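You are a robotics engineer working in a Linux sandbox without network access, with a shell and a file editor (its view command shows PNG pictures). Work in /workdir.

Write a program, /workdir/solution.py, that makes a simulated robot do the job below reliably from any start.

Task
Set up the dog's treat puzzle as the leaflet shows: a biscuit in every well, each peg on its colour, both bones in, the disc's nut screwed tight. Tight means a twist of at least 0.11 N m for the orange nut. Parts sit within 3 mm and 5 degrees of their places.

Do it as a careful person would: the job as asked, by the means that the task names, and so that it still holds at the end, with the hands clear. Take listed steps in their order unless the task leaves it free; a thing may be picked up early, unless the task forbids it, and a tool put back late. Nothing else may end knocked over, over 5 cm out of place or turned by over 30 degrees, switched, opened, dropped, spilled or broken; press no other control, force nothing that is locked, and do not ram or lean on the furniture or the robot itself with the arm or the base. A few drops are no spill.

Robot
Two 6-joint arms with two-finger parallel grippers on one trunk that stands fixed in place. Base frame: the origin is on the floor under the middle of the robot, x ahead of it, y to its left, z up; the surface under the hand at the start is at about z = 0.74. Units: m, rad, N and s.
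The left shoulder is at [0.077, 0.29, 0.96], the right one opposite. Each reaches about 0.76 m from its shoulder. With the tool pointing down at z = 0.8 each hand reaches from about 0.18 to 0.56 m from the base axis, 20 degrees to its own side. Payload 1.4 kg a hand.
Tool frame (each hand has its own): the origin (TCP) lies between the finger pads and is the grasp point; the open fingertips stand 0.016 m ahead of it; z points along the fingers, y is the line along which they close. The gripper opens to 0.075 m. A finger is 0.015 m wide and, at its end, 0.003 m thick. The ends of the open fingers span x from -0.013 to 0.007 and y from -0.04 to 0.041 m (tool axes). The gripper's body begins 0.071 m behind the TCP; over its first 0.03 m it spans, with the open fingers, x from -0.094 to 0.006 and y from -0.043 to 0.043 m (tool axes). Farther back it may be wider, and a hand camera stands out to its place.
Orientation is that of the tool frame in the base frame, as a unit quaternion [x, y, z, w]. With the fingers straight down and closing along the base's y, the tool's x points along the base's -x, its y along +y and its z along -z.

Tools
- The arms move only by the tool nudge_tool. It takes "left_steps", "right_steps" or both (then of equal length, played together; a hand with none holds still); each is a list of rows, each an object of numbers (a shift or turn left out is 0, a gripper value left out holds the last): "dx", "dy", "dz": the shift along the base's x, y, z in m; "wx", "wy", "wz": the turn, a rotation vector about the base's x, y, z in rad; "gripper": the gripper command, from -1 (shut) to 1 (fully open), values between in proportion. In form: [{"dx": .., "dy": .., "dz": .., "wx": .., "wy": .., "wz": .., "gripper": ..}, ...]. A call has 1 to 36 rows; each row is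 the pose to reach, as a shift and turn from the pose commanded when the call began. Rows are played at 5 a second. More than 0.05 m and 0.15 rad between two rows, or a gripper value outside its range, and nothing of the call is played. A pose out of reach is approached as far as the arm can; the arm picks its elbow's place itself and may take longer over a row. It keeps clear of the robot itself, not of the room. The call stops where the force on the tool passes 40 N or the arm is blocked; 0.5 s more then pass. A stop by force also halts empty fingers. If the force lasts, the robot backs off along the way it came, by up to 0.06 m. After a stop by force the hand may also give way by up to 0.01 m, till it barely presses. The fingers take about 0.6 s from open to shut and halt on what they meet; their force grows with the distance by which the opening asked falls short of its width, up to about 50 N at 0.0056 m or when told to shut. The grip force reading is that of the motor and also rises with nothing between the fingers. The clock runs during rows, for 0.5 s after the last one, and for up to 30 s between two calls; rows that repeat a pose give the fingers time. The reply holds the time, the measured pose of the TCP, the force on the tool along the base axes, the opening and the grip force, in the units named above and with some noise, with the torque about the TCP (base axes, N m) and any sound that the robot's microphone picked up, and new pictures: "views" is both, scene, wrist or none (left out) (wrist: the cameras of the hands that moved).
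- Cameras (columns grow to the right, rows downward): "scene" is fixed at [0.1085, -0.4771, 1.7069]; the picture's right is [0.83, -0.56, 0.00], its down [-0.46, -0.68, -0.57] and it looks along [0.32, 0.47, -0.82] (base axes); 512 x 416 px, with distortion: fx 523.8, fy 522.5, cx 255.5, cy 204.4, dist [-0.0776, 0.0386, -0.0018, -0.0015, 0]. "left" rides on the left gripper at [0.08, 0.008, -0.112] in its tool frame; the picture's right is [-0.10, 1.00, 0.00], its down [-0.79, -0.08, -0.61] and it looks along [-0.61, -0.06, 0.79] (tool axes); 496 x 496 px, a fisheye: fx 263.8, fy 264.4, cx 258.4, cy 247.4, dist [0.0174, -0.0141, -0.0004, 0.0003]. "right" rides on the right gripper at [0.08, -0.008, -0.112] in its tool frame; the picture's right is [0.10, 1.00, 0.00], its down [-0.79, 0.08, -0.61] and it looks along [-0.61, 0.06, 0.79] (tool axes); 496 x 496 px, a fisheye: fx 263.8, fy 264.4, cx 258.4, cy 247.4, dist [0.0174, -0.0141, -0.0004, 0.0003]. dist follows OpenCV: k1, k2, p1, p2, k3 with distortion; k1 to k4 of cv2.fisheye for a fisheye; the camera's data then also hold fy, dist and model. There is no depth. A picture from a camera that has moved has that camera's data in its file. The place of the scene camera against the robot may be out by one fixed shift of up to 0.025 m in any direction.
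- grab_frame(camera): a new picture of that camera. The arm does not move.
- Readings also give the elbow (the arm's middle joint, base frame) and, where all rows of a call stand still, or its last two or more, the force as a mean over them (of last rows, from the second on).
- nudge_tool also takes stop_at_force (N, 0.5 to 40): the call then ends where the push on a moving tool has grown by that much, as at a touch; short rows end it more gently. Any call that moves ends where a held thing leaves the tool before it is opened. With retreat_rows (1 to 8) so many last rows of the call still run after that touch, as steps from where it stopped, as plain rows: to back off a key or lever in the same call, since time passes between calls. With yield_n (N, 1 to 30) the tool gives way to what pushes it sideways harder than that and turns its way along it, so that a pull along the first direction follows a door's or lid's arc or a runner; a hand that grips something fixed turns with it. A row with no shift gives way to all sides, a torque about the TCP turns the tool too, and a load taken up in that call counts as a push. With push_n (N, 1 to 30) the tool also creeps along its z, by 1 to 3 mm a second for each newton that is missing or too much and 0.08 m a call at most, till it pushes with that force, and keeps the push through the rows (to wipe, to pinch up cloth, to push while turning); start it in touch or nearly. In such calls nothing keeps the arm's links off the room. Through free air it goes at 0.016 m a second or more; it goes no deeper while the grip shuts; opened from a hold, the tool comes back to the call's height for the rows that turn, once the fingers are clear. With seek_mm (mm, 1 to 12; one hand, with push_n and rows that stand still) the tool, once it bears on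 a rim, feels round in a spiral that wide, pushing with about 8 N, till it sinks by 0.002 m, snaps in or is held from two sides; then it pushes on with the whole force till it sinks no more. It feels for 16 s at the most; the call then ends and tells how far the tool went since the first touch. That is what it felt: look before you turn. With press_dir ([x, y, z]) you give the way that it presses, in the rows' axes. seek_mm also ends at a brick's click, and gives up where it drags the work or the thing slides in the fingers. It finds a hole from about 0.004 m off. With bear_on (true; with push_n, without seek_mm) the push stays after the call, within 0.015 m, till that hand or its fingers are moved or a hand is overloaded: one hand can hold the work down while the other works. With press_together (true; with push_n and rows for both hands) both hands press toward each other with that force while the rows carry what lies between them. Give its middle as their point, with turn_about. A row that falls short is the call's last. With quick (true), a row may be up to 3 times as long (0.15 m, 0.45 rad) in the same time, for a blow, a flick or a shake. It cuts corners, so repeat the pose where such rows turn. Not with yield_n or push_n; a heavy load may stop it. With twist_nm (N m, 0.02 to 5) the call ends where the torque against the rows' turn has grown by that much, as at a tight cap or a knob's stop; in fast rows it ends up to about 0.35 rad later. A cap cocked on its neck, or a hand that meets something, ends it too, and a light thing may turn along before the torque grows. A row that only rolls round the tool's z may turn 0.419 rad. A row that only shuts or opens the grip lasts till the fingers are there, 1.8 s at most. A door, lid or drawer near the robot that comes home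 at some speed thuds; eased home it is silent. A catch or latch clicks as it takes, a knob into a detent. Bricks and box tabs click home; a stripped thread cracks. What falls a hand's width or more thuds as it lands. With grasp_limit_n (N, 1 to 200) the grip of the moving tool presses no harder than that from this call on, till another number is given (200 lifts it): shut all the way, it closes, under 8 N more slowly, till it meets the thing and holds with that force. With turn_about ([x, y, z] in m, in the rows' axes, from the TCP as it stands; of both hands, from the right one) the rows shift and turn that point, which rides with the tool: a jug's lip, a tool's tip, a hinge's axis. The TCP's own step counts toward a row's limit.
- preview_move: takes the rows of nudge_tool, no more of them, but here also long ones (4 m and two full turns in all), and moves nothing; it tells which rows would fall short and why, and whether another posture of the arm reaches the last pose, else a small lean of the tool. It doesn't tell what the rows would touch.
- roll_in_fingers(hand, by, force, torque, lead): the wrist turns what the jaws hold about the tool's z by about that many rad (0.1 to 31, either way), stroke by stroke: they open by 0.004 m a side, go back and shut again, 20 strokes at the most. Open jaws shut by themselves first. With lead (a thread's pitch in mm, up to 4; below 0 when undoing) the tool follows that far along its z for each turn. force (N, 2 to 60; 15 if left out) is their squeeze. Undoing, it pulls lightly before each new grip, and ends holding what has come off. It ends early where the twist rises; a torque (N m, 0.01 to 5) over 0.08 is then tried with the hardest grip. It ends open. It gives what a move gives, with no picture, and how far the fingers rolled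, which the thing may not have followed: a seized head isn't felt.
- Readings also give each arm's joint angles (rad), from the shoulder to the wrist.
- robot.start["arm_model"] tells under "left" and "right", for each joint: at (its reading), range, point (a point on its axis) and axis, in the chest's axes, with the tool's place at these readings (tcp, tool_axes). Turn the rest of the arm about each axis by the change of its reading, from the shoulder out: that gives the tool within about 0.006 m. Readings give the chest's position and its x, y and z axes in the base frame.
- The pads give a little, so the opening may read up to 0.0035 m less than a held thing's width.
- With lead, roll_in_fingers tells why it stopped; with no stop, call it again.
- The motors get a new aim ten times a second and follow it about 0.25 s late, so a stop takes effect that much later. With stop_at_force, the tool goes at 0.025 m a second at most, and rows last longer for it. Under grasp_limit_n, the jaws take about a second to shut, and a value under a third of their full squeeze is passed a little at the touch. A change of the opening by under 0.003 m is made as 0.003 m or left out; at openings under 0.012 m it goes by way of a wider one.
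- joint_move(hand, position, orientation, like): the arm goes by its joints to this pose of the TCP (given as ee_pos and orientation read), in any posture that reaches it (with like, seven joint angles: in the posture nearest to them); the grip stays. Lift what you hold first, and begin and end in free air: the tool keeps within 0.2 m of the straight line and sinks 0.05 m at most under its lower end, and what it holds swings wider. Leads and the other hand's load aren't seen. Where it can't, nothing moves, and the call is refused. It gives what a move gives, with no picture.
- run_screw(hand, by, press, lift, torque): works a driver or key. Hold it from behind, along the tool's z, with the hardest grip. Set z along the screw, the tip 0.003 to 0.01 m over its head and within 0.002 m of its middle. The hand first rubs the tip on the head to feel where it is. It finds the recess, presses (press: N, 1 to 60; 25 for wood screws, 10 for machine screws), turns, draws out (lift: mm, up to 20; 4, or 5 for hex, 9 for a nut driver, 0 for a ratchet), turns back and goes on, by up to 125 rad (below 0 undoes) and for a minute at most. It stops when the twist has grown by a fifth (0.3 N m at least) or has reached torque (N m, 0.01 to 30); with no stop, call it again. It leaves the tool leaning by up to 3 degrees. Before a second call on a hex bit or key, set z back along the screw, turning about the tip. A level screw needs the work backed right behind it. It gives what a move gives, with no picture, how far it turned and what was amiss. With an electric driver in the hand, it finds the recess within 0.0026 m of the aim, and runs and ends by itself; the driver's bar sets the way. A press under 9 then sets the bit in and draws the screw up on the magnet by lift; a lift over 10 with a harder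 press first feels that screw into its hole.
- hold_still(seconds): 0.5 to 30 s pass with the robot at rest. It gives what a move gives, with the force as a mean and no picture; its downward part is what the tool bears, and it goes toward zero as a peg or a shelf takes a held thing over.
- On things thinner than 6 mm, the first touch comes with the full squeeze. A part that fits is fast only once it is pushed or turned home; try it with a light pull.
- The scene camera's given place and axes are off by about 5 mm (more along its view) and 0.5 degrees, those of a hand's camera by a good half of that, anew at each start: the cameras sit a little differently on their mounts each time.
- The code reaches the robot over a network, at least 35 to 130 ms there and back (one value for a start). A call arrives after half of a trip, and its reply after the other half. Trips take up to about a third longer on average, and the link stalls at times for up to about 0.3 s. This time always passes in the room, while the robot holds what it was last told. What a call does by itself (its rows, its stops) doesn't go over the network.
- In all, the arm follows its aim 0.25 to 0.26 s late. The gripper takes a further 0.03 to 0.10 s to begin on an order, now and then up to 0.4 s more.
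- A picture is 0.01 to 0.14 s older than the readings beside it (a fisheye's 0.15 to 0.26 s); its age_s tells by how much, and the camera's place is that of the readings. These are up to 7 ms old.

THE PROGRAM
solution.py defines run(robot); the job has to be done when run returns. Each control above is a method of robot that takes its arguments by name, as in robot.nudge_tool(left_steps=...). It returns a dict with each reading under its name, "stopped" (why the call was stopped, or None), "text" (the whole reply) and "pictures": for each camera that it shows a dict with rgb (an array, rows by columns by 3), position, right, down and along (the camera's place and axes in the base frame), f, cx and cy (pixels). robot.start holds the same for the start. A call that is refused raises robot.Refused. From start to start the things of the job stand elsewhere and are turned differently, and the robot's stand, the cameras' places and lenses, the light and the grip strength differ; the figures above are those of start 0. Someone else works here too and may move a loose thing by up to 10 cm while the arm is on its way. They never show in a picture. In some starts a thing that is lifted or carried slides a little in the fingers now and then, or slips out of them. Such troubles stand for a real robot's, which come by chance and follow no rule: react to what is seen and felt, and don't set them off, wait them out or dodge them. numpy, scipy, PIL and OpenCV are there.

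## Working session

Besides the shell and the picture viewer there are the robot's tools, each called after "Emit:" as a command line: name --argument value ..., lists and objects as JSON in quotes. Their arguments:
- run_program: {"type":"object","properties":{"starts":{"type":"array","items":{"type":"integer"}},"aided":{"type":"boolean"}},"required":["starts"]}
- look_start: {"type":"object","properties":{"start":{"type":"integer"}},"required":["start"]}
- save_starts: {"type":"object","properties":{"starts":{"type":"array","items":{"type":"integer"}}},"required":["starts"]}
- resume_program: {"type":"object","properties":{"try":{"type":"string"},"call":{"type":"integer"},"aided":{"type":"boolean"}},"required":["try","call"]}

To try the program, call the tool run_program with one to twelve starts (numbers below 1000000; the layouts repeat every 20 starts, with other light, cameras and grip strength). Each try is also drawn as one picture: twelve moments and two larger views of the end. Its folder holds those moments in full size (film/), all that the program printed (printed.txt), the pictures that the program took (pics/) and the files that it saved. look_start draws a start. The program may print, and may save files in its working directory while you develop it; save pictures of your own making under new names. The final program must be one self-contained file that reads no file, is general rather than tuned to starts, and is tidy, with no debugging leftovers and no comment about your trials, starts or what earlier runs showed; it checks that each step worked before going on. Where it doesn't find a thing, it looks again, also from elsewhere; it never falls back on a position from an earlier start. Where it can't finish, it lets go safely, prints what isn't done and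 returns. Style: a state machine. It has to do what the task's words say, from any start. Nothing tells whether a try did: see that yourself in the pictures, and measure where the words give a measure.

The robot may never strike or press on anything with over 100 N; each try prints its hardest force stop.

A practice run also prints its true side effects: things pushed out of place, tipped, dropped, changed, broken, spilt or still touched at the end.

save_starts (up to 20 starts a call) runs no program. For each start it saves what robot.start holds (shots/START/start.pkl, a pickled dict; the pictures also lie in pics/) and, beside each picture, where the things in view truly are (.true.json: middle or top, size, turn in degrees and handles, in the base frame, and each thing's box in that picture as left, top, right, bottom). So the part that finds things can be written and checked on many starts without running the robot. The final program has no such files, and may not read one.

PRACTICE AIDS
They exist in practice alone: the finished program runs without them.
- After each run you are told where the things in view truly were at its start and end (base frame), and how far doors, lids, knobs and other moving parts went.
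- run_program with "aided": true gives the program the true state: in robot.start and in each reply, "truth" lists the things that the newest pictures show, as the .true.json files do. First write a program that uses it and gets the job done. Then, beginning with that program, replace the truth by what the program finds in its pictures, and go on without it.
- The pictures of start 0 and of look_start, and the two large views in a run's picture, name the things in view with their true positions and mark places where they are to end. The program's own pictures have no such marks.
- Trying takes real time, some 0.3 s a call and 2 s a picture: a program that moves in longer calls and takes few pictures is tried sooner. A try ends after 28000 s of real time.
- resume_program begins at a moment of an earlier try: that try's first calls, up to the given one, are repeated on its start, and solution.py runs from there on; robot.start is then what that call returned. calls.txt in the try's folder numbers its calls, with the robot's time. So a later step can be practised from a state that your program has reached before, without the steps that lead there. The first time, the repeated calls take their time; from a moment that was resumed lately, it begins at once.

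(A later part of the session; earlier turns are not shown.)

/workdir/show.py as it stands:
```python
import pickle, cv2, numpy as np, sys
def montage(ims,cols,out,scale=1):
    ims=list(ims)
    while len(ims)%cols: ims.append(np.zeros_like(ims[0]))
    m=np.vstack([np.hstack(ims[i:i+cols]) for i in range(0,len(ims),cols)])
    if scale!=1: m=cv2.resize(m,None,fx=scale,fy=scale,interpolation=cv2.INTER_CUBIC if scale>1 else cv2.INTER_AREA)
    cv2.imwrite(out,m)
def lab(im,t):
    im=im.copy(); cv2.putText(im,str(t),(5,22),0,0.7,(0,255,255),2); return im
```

```bash
cd /workdir && cat src/f_moves.py
```

```text
# ---------------------------------------------------------------- what a hand can do

TIP_REACH = 14.7 * MM
HOVER = 14 * MM
TRAVEL_ROOM = 24 * MM
CARRY_SPEED = 0.12
SWING = 50 * DEG
RUNNING_GRIP = 10
WINDING_GRIP = 28

# How each kind of part is held: its width there, the opening to come with, the fingertips' height on it, the force.
Hold = collections.namedtuple("Hold", "width opening height force")
HOLDS = {BISCUIT: Hold(20 * MM, 40 * MM, 8 * MM, 5), LYING_BISCUIT: Hold(20 * MM, 40 * MM, 4 * MM, 5),
         NUT: Hold(34 * MM, 56 * MM, 10 * MM, 15), DISC: Hold(32 * MM, 56 * MM, 10 * MM, 30),
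         DISC_RIM: Hold(9.4 * MM, 26 * MM, 1 * MM, 10), BONE: Hold(14.5 * MM, 42 * MM, 11 * MM, 20),
         **{peg: Hold(33.5 * MM, 56 * MM, 27 * MM, 20) for peg in PEGS.values()}}

# The hand's way of taking a thing, and the turn about the upright that it gives it.
Plan = collections.namedtuple("Plan", "cost heading tilt opening turn")

# Places over the table from which to look for the base.
OVERVIEWS = [(0.42, 0.1), (0.36, 0.0), (0.36, 0.2), (0.36, -0.1)]

# Views of the base for a hand's calibration: the tool's offset (y toward the hand's side), its turn and tilt.
CALIBRATION_VIEWS = [((-0.04, 0.04, 0.10), 0, 10), ((-0.04, 0.14, 0.10), -45, 0), ((-0.03, -0.04, 0.10), 45, 10),
                     ((-0.06, -0.03, 0.17), 10, 0), ((-0.13, 0.08, 0.08), 0, 20), ((0.0, 0.10, 0.09), -20, 0),
                     ((-0.02, 0.0, 0.08), 0, 20)]

# Views of a place: the tool's height over the base's top, its turn and tilt.
CLOSE_VIEWS = [(0.085, 0, 0), (0.13, 0, 0), (0.11, 25, 0), (0.11, -25, 0)]
SLANTING_VIEWS = [(0.08, 0, 28), (0.08, 30, 28), (0.08, -30, 28), (0.10, 0, 10)]
SEARCHING_VIEWS = [(0.12, 0, 10), (0.10, 50, 15), (0.10, -50, 15)]

# A narrowing spiral, wide enough to overcome the joints' friction.
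STIRRING = [np.array([radius * np.cos(angle), radius * np.sin(angle), 0, 0, 0, 1.5 * DEG * np.sin(1.5 * angle)])
            for radius, angle in zip(np.linspace(8 * MM, 3 * MM, 20), np.arange(20) * 45 * DEG)]


class Setback(Exception):
    """A step did not work out."""


def grip_pose(shape, frame, heading, tilt):
    """The tool's pose for holding a thing that has this pose. It leans as the thing does."""
    axes = tool_axes(heading - yaw_of(frame), tilt)
    tip = (HOLDS[shape].height + 7 * MM * np.sin(tilt)) * UP
    return frame @ pose(tip - TIP_REACH * axes[:, 2], axes)


class Worker:
    """One hand's skills."""

    def __init__(self, robot, side, scene):
        self.hand, self.scene = Hand(robot, side, scene.calibration), scene
        self.outward = 1 if side == "left" else -1

    @property
    def held(self):
        return next((thing for thing in self.scene.things if thing.carrier is self.hand), None)

    # ---- getting about

    def drawn_in(self, target):
        """The pose, brought toward the shoulder till it is in easy reach."""
        inward = unit((self.hand.shoulder - target[:3, 3]) * [1, 1, 0])
        for distance in np.arange(0, 0.2, 0.01):
            nearer = pose(target[:3, 3] + distance * inward, target[:3, :3])
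            if self.hand.reaches(nearer):
                return nearer
        raise Setback("a pose is out of reach")

    def stance(self, point, turn=0.0, tilt=0.0):
        """A pose at the point, as little tilted as the reach allows."""
        point = np.array(point)
        for tilt in np.arange(tilt, 37 * DEG, 2 * DEG):
            target = pose(point, tool_axes(self.hand.heading_to(point) + turn, tilt))
            if self.hand.reaches(target):
                return target
        return self.drawn_in(target)

    def room(self, tool):
        """How far the hand and its load would be from the table and everything on it."""
        bodies = [(hand_shape(round(self.hand.width, 2)), tool)]
        if self.held:
            bodies.append((self.held.shape, tool @ self.held.local))
        lowest = min(carried(frame, shape.points)[:, 2].min() for shape, frame in bodies)
        return min(lowest - self.scene.table - MAT_THICK * MM, *[self.scene.room(*body) for body in bodies])

    def clear_height(self, tool, height):
        while self.room(raised(tool, height - tool[2, 3])) < TRAVEL_ROOM and height < 0.95:
            height += 4 * MM
        return height

    def travel(self, target, grip=None):
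        """Goes to a pose, no higher over what lies between than is needed. A load rises late and sinks early."""
        start = self.hand.tool
        step = step_to(start, target)
        ways = [moved(start, share * step) for share in np.linspace(0, 1, int(length(step[:2]) / 0.02) + 3)]
        lowest = min(start[2, 3], target[2, 3])
        needed = [lowest, *[self.clear_height(way, lowest) for way in ways[1:-1]], lowest]
        lead = 2 if self.held else len(ways)
        heights = [min(max(needed[:k + lead + 1]), max(needed[max(k - lead, 0):])) for k in range(len(ways))]
        corners = [k for k in range(len(ways)) if k in (0, len(ways) - 1) or np.ptp(heights[k - 1:k + 2]) > 0]
        path = [self.drawn_in(raised(ways[k], heights[k] - ways[k][2, 3])) for k in corners
                if 0 < k < len(ways) - 1 or heights[k] > ways[k][2, 3] + 2 * MM]
        self.hand.go(*path, target, speed=CARRY_SPEED if self.held else 0.16, grip=grip)

    def park(self):
        self.travel(self.stance((0.30, self.outward * 0.44, 0.96)))

    # ---- looking

    def look(self, fallen=None):
        picture = self.scene.look(self.hand)
        self.scene.take_stock(picture, fallen)
        return picture

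    def views_of(self, point, views=CLOSE_VIEWS):
        """Pictures of a place, each from somewhere else, for as long as they are asked for."""
        top = np.r_[point[:2], self.scene.frame[2, 3]]
        for rise, turn, tilt in views:
            self.travel(self.stance(top + rise * UP, turn * DEG, tilt * DEG))
            yield self.scene.look(self.hand)

    def calibrate(self):
        hand, scene = self.hand, self.scene
        for x, y in OVERVIEWS:
            hand.go(self.stance((x, y, 0.95)), grip=OPEN_WIDTH)
            if scene.find_board(hand, hand.picture()):
                break
        else:
            raise Setback("the base was not found")
        for (dx, dy, dz), turn, tilt in CALIBRATION_VIEWS:
            point = scene.frame[:3, 3] + [dx, self.outward * dy - 0.02, dz]
            hand.go(self.stance(point, self.outward * turn * DEG, tilt * DEG))
            picture = scene.look(hand)
            if turn == 0:
                self.see_fingers(picture)

    def see_fingers(self, picture):
        picture = copy.copy(picture)
        picture.camera, picture.fingers = self.hand.mount, ()
        fit = Fit(picture, FINGERTIPS, np.eye(4), spread_of(3, 3, 0.5, 0.5), (8, 5, 3, 2))
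        if fit.share > 0.6:
            self.scene.calibration.see_fingers(self.hand, fit)

    def survey(self, bearing, radius, fallen=None):
        """Looks at the table in this direction from the shoulder."""
        bearing = self.outward * bearing * DEG
        x, y = self.hand.shoulder[:2] + radius * np.array([np.cos(bearing), np.sin(bearing)])
        self.travel(self.stance((x, y, 0.90), tilt=22 * DEG), grip=OPEN_WIDTH)
        return self.look(fallen)

    # ---- planning

    def grip_cost(self, thing, frame, heading, tilt, rise):
        """How awkward it is to hold the thing at this pose and to rise from there."""
        tool = grip_pose(thing.shape, frame, heading, tilt)
        bend = min(self.hand.bend_at(tool), self.hand.bend_at(raised(tool, rise)) + 0.05)
        if bend < 0.65:
            return np.inf
        return 60 * max(0.85 - bend, 0) + 0.05 * abs(wrapped(heading - self.hand.heading_to(frame[:3, 3]))) / DEG

    def taking(self, thing, heading, tilt):
        """The cost of taking a thing this way, and the opening for it, which is narrow where there is little room."""
        cost, hold = self.grip_cost(thing, thing.pose, heading, tilt, self.rise(thing)), HOLDS[thing.shape]
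        tool = raised(grip_pose(thing.shape, thing.pose, heading, tilt), self.scene.sunk(thing))
        for opening, extra in ((hold.opening, 0), (hold.width + 8 * MM, 30)) if cost < np.inf else ():
            room = self.scene.room(hand_shape(opening), tool, but=thing)
            if room > 1 * MM:
                return cost + extra + 3 * max(8 - room / MM, 0), heading, opening
        return np.inf, heading, hold.opening

    def headings(self, shape, frame):
        """A bone is held across its shaft, a lying biscuit by its ends or sides, the other parts any way round."""
        bearing = self.hand.heading_to(frame[:3, 3])
        turns = {BONE: [0], LYING_BISCUIT: [0, 90]}.get(shape)
        if turns:
            return [bearing + wrapped(yaw_of(frame) + turn * DEG - bearing, np.pi) for turn in turns]
        return bearing + np.array([0, 20, -20, 40, -40, 60, -60, 80, -80]) * DEG

    def plan(self, thing, goal, rise, swing=0.0):
        """The easiest way for this hand to bring a thing to the goal, or None."""
        heading = self.headings(BONE, goal)[0] if thing.shape is BONE else self.hand.heading_to(goal[:3, 3])
        ways, plans = self.headings(thing.shape, thing.pose), []
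        for tilt in np.arange(10, 37, 2) * DEG:
            if plans and min(plans).cost < tilt / DEG:
                break
            giving = max(self.grip_cost(thing, goal, heading + turn, tilt, rise) for turn in {swing, -swing})
            if giving < np.inf:
                taking, way, opening = min(self.taking(thing, way, tilt) for way in ways)
                if taking < np.inf:
                    plans.append(Plan(tilt / DEG + taking + giving, way, tilt, opening, heading + swing - way))
        return min(plans, default=None)

    # ---- taking and giving

    def close_in(self, thing, grip, force):
        """Lowers the open fingers round a thing and shuts them. grip() gives the tool's pose for it."""
        hand, scene, hold = self.hand, self.scene, HOLDS[thing.shape]
        hand.settle(raised(grip(), self.rise(thing)), min((hand.width - hold.width) / 8, 2 * MM), 6 * MM)
        hand.go(grip(), speed=0.06)
        for _ in range(3):
            if not scene.refit(scene.look(hand), thing):
                raise Setback(f"the {thing.shape.name} is not between the fingers")
            trace("take", thing, step_to(hand.tool, grip()), round(thing.fit.share, 2))
            if hand.settle(grip(), 1.5 * MM, 2 * MM) < 6 * MM:
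                break
        self.shut_on(thing, force)

    def shut_on(self, thing, force):
        self.hand.grip(0, force)
        trace("width", thing, [self.hand.width])
        if not self.grips(thing):
            raise Setback(f"the fingers did not close on the {thing.shape.name}")

    def grips(self, thing):
        return -4.5 * MM < self.hand.width - HOLDS[thing.shape].width < 2 * MM

    @staticmethod
    def rise(thing):
        """How far the fingers have to rise from their hold to be well over a thing."""
        return thing.shape.height - HOLDS[thing.shape].height + HOVER

    def take(self, thing, goal, plan):
        """Picks a thing up, and turns the goal's mark to the way that it will arrive."""
        hand, shape, planned, tilt = self.hand, thing.shape, thing.pose, plan.tilt
        period = {BONE: np.pi, LYING_BISCUIT: np.pi}.get(shape)

        def grip():
            nonlocal tilt
            heading = plan.heading + (wrapped(yaw_of(thing.pose) - yaw_of(planned), period) if period else 0)
            while tilt < plan.tilt + 5 * DEG and hand.bend_at(grip_pose(shape, thing.pose, heading, tilt)) < 0.65:
                tilt += 2 * DEG
            return grip_pose(shape, thing.pose, heading, tilt)

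        self.travel(raised(grip(), self.rise(thing)), grip=plan.opening)
        self.look()
        near = [other for other in self.scene.loose(shape)
                if other.shape is shape and length(step_to(planned, other.pose)[:2]) < 18 * MM]
        if not near:
            raise Setback(f"the {shape.name} is not where it was")
        thing = near[0]
        self.close_in(thing, grip, HOLDS[shape].force)
        thing.put(thing.pose, hand)
        thing.put(moved(thing.pose, np.r_[-carried(thing.local, shape.middle)[1] * hand.tool[:3, 1], 0, 0, 0]), hand)
        yaw = yaw_of(thing.pose) + plan.turn
        if shape is BONE:
            yaw -= wrapped(yaw - yaw_of(goal.pose), period)
        goal.put(level(goal.pose[:3, 3], yaw), goal.carrier)
        hand.go(raised(hand.tool, self.rise(thing)), speed=0.06)
        self.check_load()

    def check_load(self):
        """Measures how the load sits in the fingers, and the hand against the base."""
        thing, picture = self.held, self.scene.look(self.hand)
        if not self.grips(thing):
            raise Setback(f"the {thing.shape.name} has slipped")
        self.scene.refit_load(picture, thing)
        trace("load", thing, thing.local[:3, 3], lean_of(thing.pose) / DEG)

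    def holding_at(self, goal, height):
        """The tool's pose that has the load this high over its goal."""
        tool = raised(goal.pose, height) @ inverse(self.held.local)
        if not self.hand.bend_at(tool):
            raise Setback(f"the {self.held.shape.name} sits awry in the fingers")
        return tool

    def height_over(self, goal):
        return step_to(goal.pose, self.held.pose)[2]

    def bring(self, goal, rim, within):
        """Brings the load to just over a rim. A miss is corrected on a new descent, where the friction is the same."""
        hand = self.hand
        for _ in range(3):
            self.travel(self.holding_at(goal, rim + HOVER))
            self.check_load()
            if length(step_to(goal.pose, self.held.pose)[:2]) < 20 * MM:
                break
        hand.go(self.holding_at(goal, rim + HOVER), speed=0.05)
        for attempt in range(4):
            hand.go(self.holding_at(goal, rim + 4 * MM), speed=0.03)
            self.check_load()
            miss = step_to(hand.tool, self.holding_at(goal, rim + 4 * MM))
            trace("bring", self.held, miss, (1000 * hand.lag[:3]).round(1))
            if attempt == 3 or (length(miss[:2]) < within and length(miss[3:]) < 1.5 * DEG):
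                hand.correct(0.7 * miss * [0, 0, 1, 0, 0, 0])
                return
            hand.correct(miss * (0.5 if attempt else 0.9))
            hand.go(self.holding_at(goal, rim + HOVER), speed=0.05)

    def sink(self, goal):
        """Pushes the load lightly into its seat, working it loose where it catches. Returns whether it is in."""
        hand, thing = self.hand, self.held
        for attempt in range(4):
            if attempt:
                self.work_loose(goal, stir=attempt > 1)
            height = np.inf
            while height == np.inf or 1.5 * MM < self.height_over(goal) < height - 6 * MM:
                height = self.height_over(goal)
                hand.go(self.holding_at(goal, max(height - 16 * MM, -5 * MM)), speed=0.025)
            self.scene.calibration.loosen_board()
            self.check_load()
            trace("sink", thing, step_to(thing.pose, goal.pose), hand.force.tolist())
            if self.height_over(goal) < 1.5 * MM and lean_of(thing.pose) < 3 * DEG:
                return True
        return False

    def work_loose(self, goal, stir):
        """A push on a rim bends the arm aside. This draws the load back to the middle, and may stir it there."""
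        aim, lead = self.holding_at(goal, self.height_over(goal) - 6 * MM), np.zeros(6)
        for _ in range(4):
            miss = step_to(self.held.pose, goal.pose)[:2]
            trace("slide", self.held, step_to(self.held.pose, goal.pose), (1000 * lead[:2]).round(1), self.hand.force.tolist())
            if length(miss) < 1 * MM:
                break
            lead[:2] = np.clip(lead[:2] + miss, -12 * MM, 12 * MM)
            self.hand.go(moved(aim, lead), speed=0.03)
        if stir:
            self.hand.go(*[moved(aim, lead + step) for step in STIRRING], moved(aim, lead), speed=0.035)

    def release(self, goal, opening=None):
        """Takes the push off, lets go and rises."""
        hand, thing = self.hand, self.held
        if opening is None:
            hand.go(raised(hand.tool, 1 * MM), speed=0.03)
        hand.grip(opening or HOLDS[thing.shape].opening)
        thing.put(goal.pose, goal.carrier)
        hand.go(self.drawn_in(raised(hand.tool, self.rise(thing) + HOVER)), speed=0.06)

    def lift_off(self):
        """Raises the load till it is clear of the stud or the ground."""
        foot = self.held.pose[:3, 3]
        over_stud = length((foot - self.scene.frame[:3, 3])[:2]) < self.held.shape.radius
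        height = max(self.scene.ground(foot)[0] + STUD_HEIGHT * MM * over_stud + HOVER - foot[2], 0)
        self.hand.go(self.drawn_in(raised(self.hand.tool, height)), speed=0.04)

    def facing(self, spot):
        """The spot's mark, turned so that the hand comes to it straight from the shoulder."""
        turn = self.hand.heading_to(spot.middle) - heading_of(self.hand.tool)
        spot.put(level(spot.pose[:3, 3], yaw_of(self.held.pose) + turn), None)
        return spot

    def set_down(self, spot):
        self.travel(self.holding_at(spot, HOVER))
        self.check_load()
        self.hand.go(self.holding_at(spot, -7 * MM), speed=0.025)
        self.release(spot)
        self.look()

    def drop_in(self, goal, rim):
        """Lets a biscuit go with the fingertips just inside the well, whose rim is this high over its floor."""
        hand, thing = self.hand, self.held
        self.bring(goal, rim + 2 * MM, 2 * MM)
        tips = carried(hand.tool, [0, 0, TIP_REACH])[2] - thing.pose[2, 3]
        hand.go(self.holding_at(goal, rim - tips), speed=0.03)
        hand.settle(self.holding_at(goal, rim - tips), 2.5 * MM, 3 * MM, tries=3)
        trace("lower", thing, step_to(thing.pose, raised(goal.pose, rim - tips)), round(tips, 4))
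        self.release(goal, HOLDS[thing.shape].width + 5 * MM)
        self.scene.forget(thing)

    # ---- turning on the stud

    def astride(self, thing, turn, tilt):
        """The pose for holding a thing on the stud, turned so far from the arm's own heading."""
        foot = carried(self.scene.frame, thing.local[2, 3] * UP)
        return grip_pose(thing.shape, pose(foot), self.hand.heading_to(foot) + turn, tilt)

    def easy_tilt(self, thing, poses, least=10):
        """The least tilt at which the holds poses(tilt) on a thing, and the rise from them, are in easy reach."""
        for tilt in np.arange(least, 41, 2) * DEG:
            ways = [raised(way, rise) for way in poses(tilt) for rise in (0, self.rise(thing))]
            if min(map(self.hand.bend_at, ways)) > 0.7:
                return tilt
        raise Setback(f"the {thing.shape.name} is out of reach")

    def swing(self, start, angle, speed=0.16, **options):
        """Turns the tool from this pose about the stud. Returns why the robot stopped, if it did."""
        stud = self.scene.frame
        turns = np.linspace(0, angle, int(abs(angle) / (15 * DEG)) + 2)[1:]
        rows = self.hand.rows_through([stud @ level((0, 0, 0), turn) @ inverse(stud) @ start for turn in turns], speed)
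        return self.hand.play(rows + rows[-1:] * 2, **options)

    def grip_on_stud(self, thing, swing, force):
        """Comes from anywhere and takes hold at one end of a swing."""
        tilt = self.easy_tilt(thing, lambda tilt: [self.astride(thing, turn, tilt) for turn in (swing, -swing)])
        self.travel(raised(self.astride(thing, swing, tilt), self.rise(thing)), grip=HOLDS[thing.shape].opening)
        self.scene.look(self.hand)
        self.close_in(thing, lambda: self.astride(thing, swing, tilt), force)
        return tilt

    def swung(self, thing):
        """How far the hand is turned from the arm's own heading."""
        return wrapped(heading_of(self.hand.tool) - self.hand.heading_to(thing.middle))

    def regrip(self, nut, tilt, look):
        """Opens, swings back and takes the nut for the next stroke."""
        hand = self.hand
        hand.grip(HOLDS[NUT].width + 12 * MM)
        turn = self.swung(nut)
        self.swing(self.astride(nut, turn, tilt), SWING - turn)
        if look:
            self.scene.refit(self.scene.look(hand), nut)
            trace("seen", nut, nut.local[:3, 3])
        hand.settle(self.astride(nut, SWING, tilt), 2.5 * MM, 3 * MM, tries=3)
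        self.shut_on(nut, RUNNING_GRIP)

    def wind(self, nut, tilt, twist):
        """Turns the nut on in small steps. Returns whether the twist rose to this value and stayed there."""
        hand = self.hand
        hand.grip(0, WINDING_GRIP)
        for turn in np.arange(SWING, 0, -1.5 * DEG):
            self.swing(self.astride(nut, turn, tilt), -1.5 * DEG)
            trace("wind", nut, [], turn / DEG, self.swung(nut) / DEG, hand.twist, hand.width)
            if hand.twist > twist:
                hand.read(hand.robot.hold_still(seconds=0.5))
                trace("held", nut, [], hand.twist, twist)
                if hand.twist > twist:
                    return True
        return False

    def turn_by_rim(self, disc, angle):
        """With the nut over its hub, the disc is turned by the strip of rim outside its window."""
        hand, rim = self.hand, Thing(DISC_RIM, disc.pose @ RIM_FRAME)

        def pinch(turn, tilt):
            frame = self.scene.frame @ level((0, 0, 0), yaw_of(disc.local) + turn) @ RIM_FRAME
            return grip_pose(DISC_RIM, frame, yaw_of(frame), tilt)

        tilt = self.easy_tilt(rim, lambda tilt: [pinch(0, tilt), pinch(angle, tilt)], least=22)
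        self.travel(self.drawn_in(raised(pinch(0, tilt), 45 * MM)), grip=HOLDS[DISC_RIM].opening)
        for rise in (self.rise(rim), 0):
            self.scene.look(hand)
            hand.settle(raised(pinch(0, tilt), rise), 1.5 * MM, 1 * MM)
            if length(step_to(hand.tool, raised(pinch(0, tilt), rise))[:3]) > 5 * MM:
                raise Setback("the fingers do not get to the disc's rim")
        self.shut_on(rim, HOLDS[DISC_RIM].force)
        hand.settle(moved(hand.tool, step_to(pinch(0, tilt), pinch(angle, tilt))), 0.7 * MM, 3 * MM, tries=8)
        disc.local = level((0, 0, 0), yaw_of(disc.local) + angle)
        self.let_go(opening=HOLDS[DISC_RIM].opening)

    def let_go(self, height=0.04, opening=None):
        """Takes the strain off, opens and rises."""
        hand = self.hand
        hand.relax()
        hand.grip(opening or np.clip(hand.width + 20 * MM, 40 * MM, OPEN_WIDTH))
        hand.go(self.drawn_in(raised(hand.tool, height)), speed=0.06)
```

```bash
cd /workdir && cat src/g_job.py; cat mk.sh; cat hook.py
```

```text
# ---------------------------------------------------------------- the job

DISC_YAW = -90 * DEG
NUT_SEAT = 26
NUT_START = 33
PITCH = 1.25 * MM
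SEATING_TWIST = 0.15
FINAL_TWIST = 0.22
STROKES_ALLOWED = 45
SETBACKS_ALLOWED = 10

PEG_SEATS = [(PEGS[colour], *socket, -SEAT_DEPTH) for colour, socket in SOCKETS.items()]
BONE_SEATS = [(BONE, *recess, -SEAT_DEPTH) for recess in RECESSES]

# Places on the table that both hands reach.
RELAY_SPOTS = [(x, y) for x in (0.365, 0.335) for y in (0.0, 0.05, -0.05, 0.1, 0.15)]

# Looks at the table: the bearing from the shoulder, outward in degrees, and the distance.
FIRST_LOOKS = {"left": [(-10, 0.46), (15, 0.46), (40, 0.46)], "right": [(-35, 0.46), (-10, 0.46), (15, 0.46)]}
SEARCHES = [(-35, 0.46), (-10, 0.46), (15, 0.46), (40, 0.46), (30, 0.32), (0, 0.32), (-30, 0.32), (-55, 0.34),
            (-25, 0.55), (0, 0.55), (25, 0.55)]

State = enum.Enum("State", "CALIBRATE BISCUITS DISC ALIGN NUT TIGHTEN PEGS BONES TRIM INSPECT CLEAR DONE")

TASKS = {State.CALIBRATE: "finding the base", State.BISCUITS: "a biscuit in every well",
         State.DISC: "the disc on its stud", State.ALIGN: "the disc's window toward the bones",
         State.NUT: "the nut on the stud", State.TIGHTEN: "the nut screwed tight",
         State.PEGS: "each peg on its colour", State.BONES: "both bones in", State.TRIM: "the disc set straight",
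         State.INSPECT: "the last check", State.CLEAR: "the hands clear"}


class Job:
    """The state machine. Each state's method does one piece of work, checks it and names the next state."""

    def __init__(self, robot):
        self.scene = Scene()
        self.troubles = (Setback, Stopped, robot.Refused)
        self.workers = [Worker(robot, side, self.scene) for side in ("left", "right")]
        self.worker = self.workers[0]
        self.empty_wells = list(WELLS)
        self.sought, self.retrying = None, False
        self.steps = {State.CALIBRATE: self.calibrate, State.BISCUITS: self.biscuits, State.DISC: self.disc,
                      State.ALIGN: self.align, State.NUT: self.nut, State.TIGHTEN: self.tighten, State.PEGS: self.pegs,
                      State.BONES: self.bones, State.TRIM: self.trim, State.INSPECT: self.inspect,
                      State.CLEAR: self.clear}

    def run(self):
        state, setbacks = State.CALIBRATE, collections.Counter()
        while state is not State.DONE:
            try:
                trace("state", None, [], state.name)
                state = self.steps[state]()
                self.retrying = False
            except self.troubles as trouble:
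                print(f"Setback at {TASKS[state]}: {trouble}")
                self.recover()
                self.retrying = True
                setbacks[state] += 1
                if setbacks[state] > SETBACKS_ALLOWED:
                    left = [task for other, task in TASKS.items() if state.value <= other.value < State.CLEAR.value]
                    print("Not done:", "; ".join(left) or TASKS[state])
                    state = State.CLEAR if left else State.DONE

    def recover(self):
        """Sets down what the hand still holds. Otherwise opens it and looks from several sides at what is under it."""
        worker, scene = self.worker, self.scene
        try:
            if worker.held and worker.grips(worker.held):
                worker.lift_off()
                worker.set_down(worker.facing(self.free_spot(worker.held)))
                return
        except self.troubles as trouble:
            print(f"Setback while setting down: {trouble}")
        try:
            doubted = [thing for thing in scene.loose() if length(thing.middle - worker.hand.tool[:3, 3]) < 25 * MM]
            scene.forget(worker.held, *doubted)
            worker.let_go()
            if self.sought:
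                for picture in worker.views_of(worker.hand.tool[:3, 3], SEARCHING_VIEWS):
                    scene.take_stock(picture, self.sought)
        except self.troubles as trouble:
            print(f"Setback while letting go: {trouble}")

    # ---- shared steps

    def use(self, worker):
        """Only one arm is over the table at a time."""
        if worker is not self.worker:
            self.worker.park()
            self.worker = worker
        return worker

    def nearest(self, point):
        return self.use(min(self.workers, key=lambda worker: length(worker.hand.shoulder - point)))

    def find(self, shape, wanted=1):
        """The loose parts of this kind. While too few are known, the hands look about."""
        for worker in sorted(self.workers, key=lambda worker: worker is not self.worker):
            for bearing, distance in SEARCHES:
                if len(self.scene.loose(shape)) < wanted:
                    self.use(worker).survey(bearing, distance, shape)
        if wanted and not self.scene.loose(shape):
            raise Setback(f"no {shape.name} was found")
        return self.scene.loose(shape)

    def free_spot(self, thing):
        """A place on the table between the arms with room round it."""
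        spots = [level((x, y, self.scene.table)) for x, y in RELAY_SPOTS]
        return Thing(thing.shape, max(spots, key=lambda spot: min(self.scene.room(thing.shape, spot, thing), 35 * MM)))

    def easiest(self, goal, rise, swing=0.0):
        """The best plan for bringing a loose part to the goal, with its worker and part. Those on the base go first."""
        def remoteness(thing):
            return length(thing.middle - goal.middle) - self.scene.on_board(thing.middle)

        for thing in sorted(self.find(goal.shape), key=remoteness):
            options = [(worker.plan(thing, goal.pose, rise, swing), worker, thing) for worker in self.workers]
            options = [option for option in options if option[0]]
            if options:
                return min(options, key=lambda option: option[0].cost)
        return None

    def fetch(self, goal, rise, swing=0.0):
        """Gets a part into a hand that reaches its goal, by way of the table if no one hand can do it."""
        self.sought = goal.shape
        option = self.easiest(goal, rise, swing)
        if not option:
            spot = self.free_spot(goal)
            self.pick(self.easiest(spot, HOVER), spot).set_down(spot)
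            option = self.easiest(goal, rise, swing)
        return self.pick(option, goal)

    def pick(self, option, goal):
        if not option:
            self.scene.forget(*self.scene.loose(goal.shape))
            raise Setback(f"no hand can take the {goal.shape.name}")
        plan, worker, thing = option
        trace("plan", thing, thing.pose[:3, 3], worker.hand.side, np.round(np.array(plan[1:]) / [DEG, DEG, MM, DEG]).tolist())
        self.use(worker).take(thing, goal, plan)
        return worker

    def views_of(self, point, views=CLOSE_VIEWS):
        """Pictures of a place on the base, by the hand at work unless that is too far off."""
        if length((point - self.worker.hand.shoulder)[:2]) > 0.64:
            self.nearest(point)
        return self.worker.views_of(point, views)

    def filled(self, well):
        """Whether most looks from different sides show a biscuit in a well."""
        pictures = self.views_of(self.scene.place(BISCUIT, *well, 0).middle, CLOSE_VIEWS[1:])
        return sum(self.scene.holds_biscuit(picture, well) for picture in pictures) > 1

    def confirm(self, goal):
        """Whether a part is seen in this place. If it is not, what was thought to be there counts as loose."""
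        scene, self.sought = self.scene, goal.shape
        thing = scene.at(goal) or Thing(goal.shape, goal.pose)
        if not any(scene.sits(picture, thing, goal) for picture in self.views_of(goal.middle, SLANTING_VIEWS)):
            thing.put(thing.pose, None)
            return False
        if thing not in scene.things:
            scene.things.append(thing)
        return True

    def vacant(self, seats):
        goals = [self.scene.place(*seat) for seat in seats]
        return [goal for goal in goals if self.scene.at(goal) not in self.scene.placed()]

    def insert(self, goal, rim):
        """Brings a part to its seat, which lies this deep under a rim, and checks it from above."""
        if self.retrying and self.confirm(goal):
            return
        worker = self.fetch(goal, rim + HOVER)
        for _ in range(3):
            worker.bring(goal, rim, 1.2 * MM)
            if worker.sink(goal):
                break
            worker.lift_off()
        else:
            raise Setback(f"the {goal.shape.name} does not go in")
        worker.release(goal)
        if not self.confirm(goal):
            raise Setback(f"the {goal.shape.name} is not in its place")

    def disc_error(self):
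        """How far the disc has yet to turn."""
        disc = self.scene.placed(DISC)[0]
        if not any(self.scene.refit(picture, disc) for picture in self.views_of(disc.middle, CLOSE_VIEWS[1:])):
            raise Setback("the disc is not seen")
        trace("align", disc, [], wrapped(DISC_YAW - yaw_of(disc.local)) / DEG, round(disc.fit.share, 2))
        return wrapped(DISC_YAW - yaw_of(disc.local))

    # ---- the states

    def calibrate(self):
        for worker in self.workers:
            self.use(worker).calibrate()
            for bearing, distance in FIRST_LOOKS[worker.hand.side]:
                worker.survey(bearing, distance)
        return State.BISCUITS

    def biscuits(self):
        """The farthest well comes first, so that no biscuit is carried over a full one."""
        scene = self.scene
        if self.retrying and len(scene.loose(BISCUIT)) < len(self.empty_wells):
            self.empty_wells = [well for well in self.empty_wells if not self.filled(well)]
            self.find(BISCUIT, len(self.empty_wells))
        if not self.empty_wells:
            return State.DISC
        supply = np.median([biscuit.middle for biscuit in self.find(BISCUIT)], 0)
        well = max(self.empty_wells, key=lambda well: length(scene.place(BISCUIT, *well, 0).middle - supply))
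        goal = scene.place(BISCUIT, *well, -WELL_DEPTH)
        worker = self.fetch(goal, WELL_DEPTH * MM + HOVER)
        worker.drop_in(goal, (WELL_DEPTH - rim_depth(well)) * MM)
        if not any(scene.holds_biscuit(picture, well) for picture in self.views_of(goal.middle)):
            raise Setback("the biscuit is not in its well")
        self.empty_wells.remove(well)
        return State.BISCUITS

    def disc(self):
        self.insert(self.scene.place(DISC, 0, 0, 0), STUD_HEIGHT * MM)
        return State.ALIGN

    def align(self):
        disc = self.scene.placed(DISC)[0]
        worker = self.nearest(disc.middle)
        for _ in range(5):
            angle = np.clip(self.disc_error(), -2 * SWING, 2 * SWING)
            if abs(angle) < 1.5 * DEG:
                return State.NUT
            worker.grip_on_stud(disc, -angle / 2, HOLDS[DISC].force)
            before = heading_of(worker.hand.tool)
            worker.swing(worker.hand.tool, angle)
            disc.local = level((0, 0, 0), yaw_of(disc.local) + heading_of(worker.hand.tool) - before)
            worker.let_go()
        raise Setback("the disc does not turn into place")

    def nut(self):
        """Gives the nut its first turn. A light pull tells whether it has caught the thread."""
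        goal = self.scene.place(NUT, 0, 0, NUT_START)
        if self.retrying and self.confirm(goal):
            return State.TIGHTEN
        worker = self.fetch(goal, HOVER, SWING)
        hand, nut = worker.hand, worker.held
        for _ in range(3):
            worker.bring(goal, (STUD_HEIGHT - NUT_START) * MM, 1 * MM)
            worker.sink(goal)
            start = worker.holding_at(goal, -8 * MM)
            hand.go(start, speed=0.02)
            trace("nut on", nut, step_to(goal.pose, nut.pose), hand.force.tolist())
            worker.swing(start, -2 * SWING)
            down = hand.tool
            hand.go(raised(down, 12 * MM), speed=0.03)
            trace("pull", nut, step_to(down, hand.tool), hand.force.tolist())
            if step_to(down, hand.tool)[2] < 3 * MM and worker.height_over(goal) < 5 * MM:
                nut.put(goal.pose, self.scene)
                hand.go(down, speed=0.03)
                worker.let_go()
                return State.TIGHTEN
        raise Setback("the nut does not catch the thread")

    def tighten(self):
        nut = self.scene.placed(NUT)[0]
        worker = self.nearest(nut.middle)
        tilt = worker.grip_on_stud(nut, SWING, RUNNING_GRIP)
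        idle_twists = []
        for stroke in range(STROKES_ALLOWED):
            stopped = worker.swing(worker.astride(nut, SWING, tilt), -2 * SWING, twist_nm=SEATING_TWIST)
            trace("stroke", nut, [nut.local[2, 3]], stroke, worker.hand.twist, worker.hand.width, worker.hand.force.tolist(), (stopped or "")[:70])
            if not stopped:
                idle_twists.append(worker.hand.twist)
                nut.local[2, 3] = max(nut.local[2, 3] - PITCH * SWING / np.pi, NUT_SEAT * MM)
            worker.regrip(nut, tilt, look=stopped or stroke % 4 == 3)
            if stopped:
                friction = max(np.median(idle_twists), 0) if idle_twists else 0.05
                if worker.wind(nut, tilt, friction + FINAL_TWIST):
                    worker.let_go()
                    if nut.local[2, 3] > (NUT_SEAT + 2.5) * MM:
                        raise Setback("the nut binds above its seat")
                    return State.PEGS
                worker.regrip(nut, tilt, look=True)
        raise Setback("the nut does not get tight")

    def pegs(self):
        for goal in self.vacant(PEG_SEATS):
            self.insert(goal, SEAT_DEPTH * MM)
            return State.PEGS
        return State.BONES

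    def bones(self):
        for goal in self.vacant(BONE_SEATS):
            self.insert(goal, SEAT_DEPTH * MM)
            return State.BONES
        return State.TRIM

    def trim(self):
        """The disc spins freely under its nut, so the work on the base may have turned it."""
        disc = self.scene.placed(DISC)[0]
        for _ in range(6):
            angle = self.disc_error()
            if abs(angle) < 2.5 * DEG:
                return State.INSPECT
            self.nearest((disc.pose @ RIM_FRAME)[:3, 3]).turn_by_rim(disc, np.clip(angle, -15 * DEG, 15 * DEG))
        raise Setback("the disc does not turn into place")

    def inspect(self):
        """Looks once more at the pegs and bones. One that is out of place is put in again."""
        if self.vacant(PEG_SEATS + BONE_SEATS):
            return State.PEGS
        for seat in BONE_SEATS + PEG_SEATS:
            if not self.confirm(self.scene.place(*seat)):
                raise Setback(f"the {seat[0].name} has left its place")
        return State.CLEAR

    def clear(self):
        self.worker.park()
        return State.DONE


def run(robot):
    Job(robot).run()
#!/bin/bash
# mk.sh [experiment file]: builds solution.py with the logging hook
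cd /workdir; cat src/*.py $1 hook.py > solution.py; python3 -c "exec(open('solution.py').read())"


# ---- development only: keeps the replies for replay
_run = run
def run(robot):
    import pickle, traceback
    log = []
    def strip(r):
        r = dict(r)
        if r.get('pictures'): r['pictures'] = {k: {a: b for a, b in v.items() if a != 'rgb'} for k, v in r['pictures'].items()}
        return r
    class Tap:
        start = robot.start
        Refused = robot.Refused
        def __getattr__(self, name):
            def call(**kw):
                try: r = getattr(robot, name)(**kw)
                except robot.Refused as e:
                    log.append((name, kw, {'refused': str(e)})); raise
                log.append((name, kw, strip(r))); globals()['CALLS'] = len(log); globals()['LAST'] = r
                if r.get('truth'): globals()['TRUTH'] = r['truth']
                return r
            return call
    log.append(('start', {}, strip(robot.start)))
    try: _run(Tap())
    finally: pickle.dump(log, open('log.pkl', 'wb')); pickle.dump(SNAPS, open('snaps.pkl', 'wb'))

def trace(what, thing=None, numbers=(), *more):
    print(globals().get('CALLS'), what, thing.shape.name if thing else '', np.round(np.array(numbers, float) * 1000, 1).tolist(), *[round(m, 2) if isinstance(m, float) else m for m in more])

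_print = print
_lines = []
def print(*a):
    line = ' '.join(map(str, a)); open('trace.txt', 'a').write(line + '\n')
    if not line[:1].isdigit() and not line.startswith('['): _print(line)

SNAPS = []
def _snap(scene, picture, hand):
    return dict(call=globals().get('CALLS', 0) - 1, side=hand.side, camera=picture.camera, gains=hand.gains, mount=hand.mount, width=hand.width, tool=hand.tool, angles=hand.angles,
                board=scene.frame, spread=scene.calibration.board_spread(hand), refits=[],
                things=[(t.shape.name, t.pose, None if t.carrier is None else 'board' if t.carrier is scene else 'hand') for t in scene.things])
_look, _refit = Scene.look, Scene.refit
def _look2(self, hand):
    before = hand.camera
    picture = _look(self, hand)
    SNAPS.append(_snap(self, picture, hand)); f = getattr(picture, 'board_fit', None)
    SNAPS[-1].update(before=before, board_fit=f and (f.share, f.count))
    return picture
def _refit2(self, picture, thing, *a, **k):
    import sys
    guess, index = thing.pose, self.things.index(thing) if thing in self.things else -1
    seen = _refit(self, picture, thing, *a, **k)
    if SNAPS: SNAPS[-1]['refits'].append(dict(by=sys._getframe(1).f_code.co_name, name=thing.shape.name, index=index, guess=guess, pose=thing.pose, seen=bool(seen), carrier=None if thing.carrier is None else 'board' if thing.carrier is self else 'hand'))
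    return seen
Scene.look, Scene.refit = _look2, _refit2
```

```bash
cd /workdir && head -c 1500 runs/032_start39/calls.txt; echo; ls runs/032_start39/pics | head -20; ls runs/032_start39/pics | wc -l; cat vp.py; cat runs/032_start39/pics/$(ls runs/032_start39/pics | grep json | sed -n 8p)
```

```text
1 2.2 s nudge_tool
2 3.2 s hold_still
3 3.3 s grab_frame
4 6.5 s nudge_tool
5 7.6 s hold_still
6 7.6 s grab_frame
7 11.8 s nudge_tool
8 12.8 s hold_still
9 12.9 s grab_frame
10 16.8 s nudge_tool
11 17.8 s hold_still
12 17.9 s grab_frame
13 20.2 s nudge_tool
14 21.3 s hold_still
15 21.3 s grab_frame
16 25.2 s nudge_tool
17 26.3 s hold_still
18 26.3 s grab_frame
19 29.4 s nudge_tool
20 30.5 s hold_still
21 30.5 s grab_frame
22 32.8 s nudge_tool
23 33.9 s hold_still
24 33.9 s grab_frame
25 36.5 s nudge_tool
26 37.5 s hold_still
27 37.6 s grab_frame
28 40.7 s nudge_tool
29 41.7 s hold_still
30 41.8 s grab_frame
31 44.4 s nudge_tool
32 45.5 s hold_still
33 45.6 s grab_frame
34 48.1 s nudge_tool
35 53.5 s nudge_tool
36 54.6 s hold_still
37 54.7 s grab_frame
38 58.2 s nudge_tool
39 59.3 s hold_still
40 59.4 s grab_frame
41 61.8 s nudge_tool
42 62.9 s hold_still
43 63.0 s grab_frame
44 67.0 s nudge_tool
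45 68.0 s hold_still
46 68.1 s grab_frame
47 70.5 s nudge_tool
48 71.6 s hold_still
49 71.7 s grab_frame
50 75.2 s nudge_tool
51 76.2 s hold_still
52 76.3 s grab_frame
53 79.8 s nudge_tool
54 80.9 s hold_still
55 81.0 s grab_frame
56 83.3 s nudge_tool
57 84.3 s hold_still
58 84.4 s grab_frame
59 86.3 s nudge_tool
60 87.4 s hold_still
61 87.5 s grab_frame
62 91.0 s nudge_tool
63 92.0 s hold_still
64 92.1 s grab_frame
65 95.0 s nudge_tool
66 96.1 s hold_still
67 96.2 s grab_frame
68 104.1 s nudge_tool
69 105.2 s hold_still
70 105.2 s grab_frame
71 107.0 s nudge_tool
72 108.6 s nudge_too
000_left.json
000_left.png
000_right.json
000_right.png
000_scene.json
000_scene.png
003_left.json
003_left.png
007_left.json
007_left.png
011_left.json
011_left.png
015_left.json
015_left.png
018_left.json
018_left.png
022_left.json
022_left.png
026_left.json
026_left.png
240
# vp.py run half cols call...: crops of the pictures near these calls
import sys
from show import *
from replay import *
R=Replay(sys.argv[1]); h=int(sys.argv[2]); ims=[]
for i in map(int,sys.argv[4:]):
    for j in (i-1,i,i-2,i+1,i+2,i+3):
        if j<len(R.log) and R.log[j][0]=='grab_frame':
            im=cv2.imread(list(R.log[j][2]['pictures'].values())[0]['file'])
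            if h: im=im[225-h:225+h,258-h:258+h]
            ims.append(lab(cv2.resize((255*(im/255)**0.75).astype(np.uint8)[::-1,::-1],(320,320),interpolation=cv2.INTER_CUBIC),j)); break
montage(ims,int(sys.argv[3]),'tmp/a.png')
{"position": [0.3207, 0.0581, 1.0512], "right": [0.5578, 0.83, 0.007], "down": [0.5751, -0.3926, 0.7178], "along": [0.5985, -0.3963, -0.6962], "f": 263.8, "cx": 258.4, "cy": 247.4, "fy": 264.4, "dist": [0.0174, -0.0141, -0.0004, 0.0003], "model": "fisheye", "age_s": 0.221}
```

```bash
cd /workdir && ./mk.sh && cat show.py | head -40 && ls runs/032_start39/pics/*.png | xargs -n1 basename | tr '\n' ' '
```

```text
import pickle, cv2, numpy as np, sys
def montage(ims,cols,out,scale=1):
    ims=list(ims)
    while len(ims)%cols: ims.append(np.zeros_like(ims[0]))
    m=np.vstack([np.hstack(ims[i:i+cols]) for i in range(0,len(ims),cols)])
    if scale!=1: m=cv2.resize(m,None,fx=scale,fy=scale,interpolation=cv2.INTER_CUBIC if scale>1 else cv2.INTER_AREA)
    cv2.imwrite(out,m)
def lab(im,t):
    im=im.copy(); cv2.putText(im,str(t),(5,22),0,0.7,(0,255,255),2); return im
000_left.png 000_right.png 000_scene.png 003_left.png 007_left.png 011_left.png 015_left.png 018_left.png 022_left.png 026_left.png 029_left.png 033_left.png 037_left.png 040_left.png 046_right.png 050_right.png 053_right.png 057_right.png 060_right.png 064_right.png 068_right.png 071_right.png 075_right.png 079_right.png 082_right.png 086_right.png 091_right.png 097_right.png 101_right.png 105_right.png 110_right.png 117_right.png 121_right.png 124_right.png 129_right.png 132_right.png 137_right.png 144_right.png 148_right.png 153_right.png 163_right.png 166_right.png 173_right.png 178_left.png 181_left.png 190_left.png 198_left.png 213_left.png 216_left.png 219_left.png 223_left.png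 232_left.png 241_left.png 249_left.png 263_left.png 266_left.png 270_left.png 273_left.png 283_left.png 291_left.png 299_left.png 313_left.png 316_left.png 320_left.png 323_left.png 330_left.png 339_left.png 347_left.png 361_left.png 364_left.png 367_left.png 370_left.png 380_left.png 388_left.png 396_left.png 410_left.png 413_left.png 416_left.png 420_left.png 429_left.png 437_left.png 445_left.png 459_left.png 462_left.png 465_left.png 469_left.png 477_left.png 485_left.png 493_left.png 507_left.png 510_left.png 513_left.png 516_left.png 526_left.png 534_left.png 542_left.png 556_left.png 559_left.png 562_left.png 565_left.png 573_left.png 582_left.png 590_left.png 603_left.png 606_left.png 609_left.png 613_left.png 622_left.png 630_left.png 638_left.png 652_left.png 655_left.png 658_left.png 661_left.png 668_left.png 676_left.png 684_left.png 698_left.png 701_left.png 704_left.png 
```

Emit:
run_program --starts '[39]' --aided true

```text
start 39: the program ran to its end; ended at 1422 s after 841 calls; force stops 0; side effects: none; picture: runs/033_start39/film.png
truly, at the start (base frame, m): treat puzzle base middle [0.53, 0.085, 0.779], turned -90.0 degrees; dog biscuit middle [0.44, -0.187, 0.757], turned -168.0 degrees; dog biscuit middle [0.452, -0.242, 0.757], turned -128.0 degrees; dog biscuit middle [0.464, -0.297, 0.757], turned -88.0 degrees; dog biscuit middle [0.493, -0.179, 0.757], turned -48.0 degrees; dog biscuit middle [0.504, -0.234, 0.757], turned -8.0 degrees; dog biscuit middle [0.516, -0.289, 0.757], turned 32.0 degrees; dog biscuit middle [0.545, -0.171, 0.757], turned 72.0 degrees; dog biscuit middle [0.557, -0.226, 0.757], turned 112.0 degrees; dog biscuit middle [0.569, -0.281, 0.757], turned 152.0 degrees; red peg middle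 [0.462, 0.368, 0.769], turned -168.0 degrees; yellow peg middle [0.449, 0.433, 0.769], turned -168.0 degrees; blue peg middle [0.476, 0.303, 0.769], turned -168.0 degrees; bone lid middle [0.635, -0.142, 0.76], turned -78.0 degrees; bone lid middle [0.651, -0.215, 0.76], turned -78.0 degrees; green disc middle [0.609, 0.399, 0.761], turned -138.0 degrees
truly, at the end (base frame, m): treat puzzle base middle [0.53, 0.085, 0.779], turned -90.0 degrees; red peg middle [0.461, 0.194, 0.792], turned 168.0 degrees; yellow peg middle [0.529, 0.194, 0.792], turned 160.0 degrees; blue peg middle [0.599, 0.194, 0.792], turned -179.0 degrees; bone lid middle [0.581, -0.025, 0.783], turned -91.0 degrees; bone lid middle [0.479, -0.026, 0.783], turned -90.0 degrees; green disc middle [0.531, 0.085, 0.79], turned -91.0 degrees; orange nut middle [0.53, 0.085, 0.814], turned -57.0 degrees; grey peg board middle [0.565, 0.39, 0.744], turned -78.0 degrees; grey biscuit board middle [0.565, -0.22, 0.744], turned -78.0 degrees
None state  [] CALIBRATE
```

```bash
cd /workdir && cat > vq.py <<'EOF'
# vq.py run size cols numbers...: pictures of a try by file number, upright
import sys, glob
from show import *
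run,size,cols=sys.argv[1],int(sys.argv[2]),int(sys.argv[3]); ims=[]
for n in sys.argv[4:]:
    f=sorted(glob.glob(f'runs/{run}/pics/{int(n):03d}_*.png'))[0]
    im=cv2.imread(f)
    ims.append(lab(cv2.resize((255*(im/255)**0.8).astype(np.uint8),(size,size),interpolation=cv2.INTER_AREA),n))
montage(ims,cols,'tmp/a.png')
EOF
python3 vq.py 032_start39 330 4 3 7 11 15 18 22 26 29 33 37 40 46; ls runs/032_start39/film
```

```text
00_0s.png
01_36s.png
02_59s.png
03_104s.png
04_148s.png
05_234s.png
06_292s.png
07_405s.png
08_565s.png
09_737s.png
10_822s.png
11_946s.png
```

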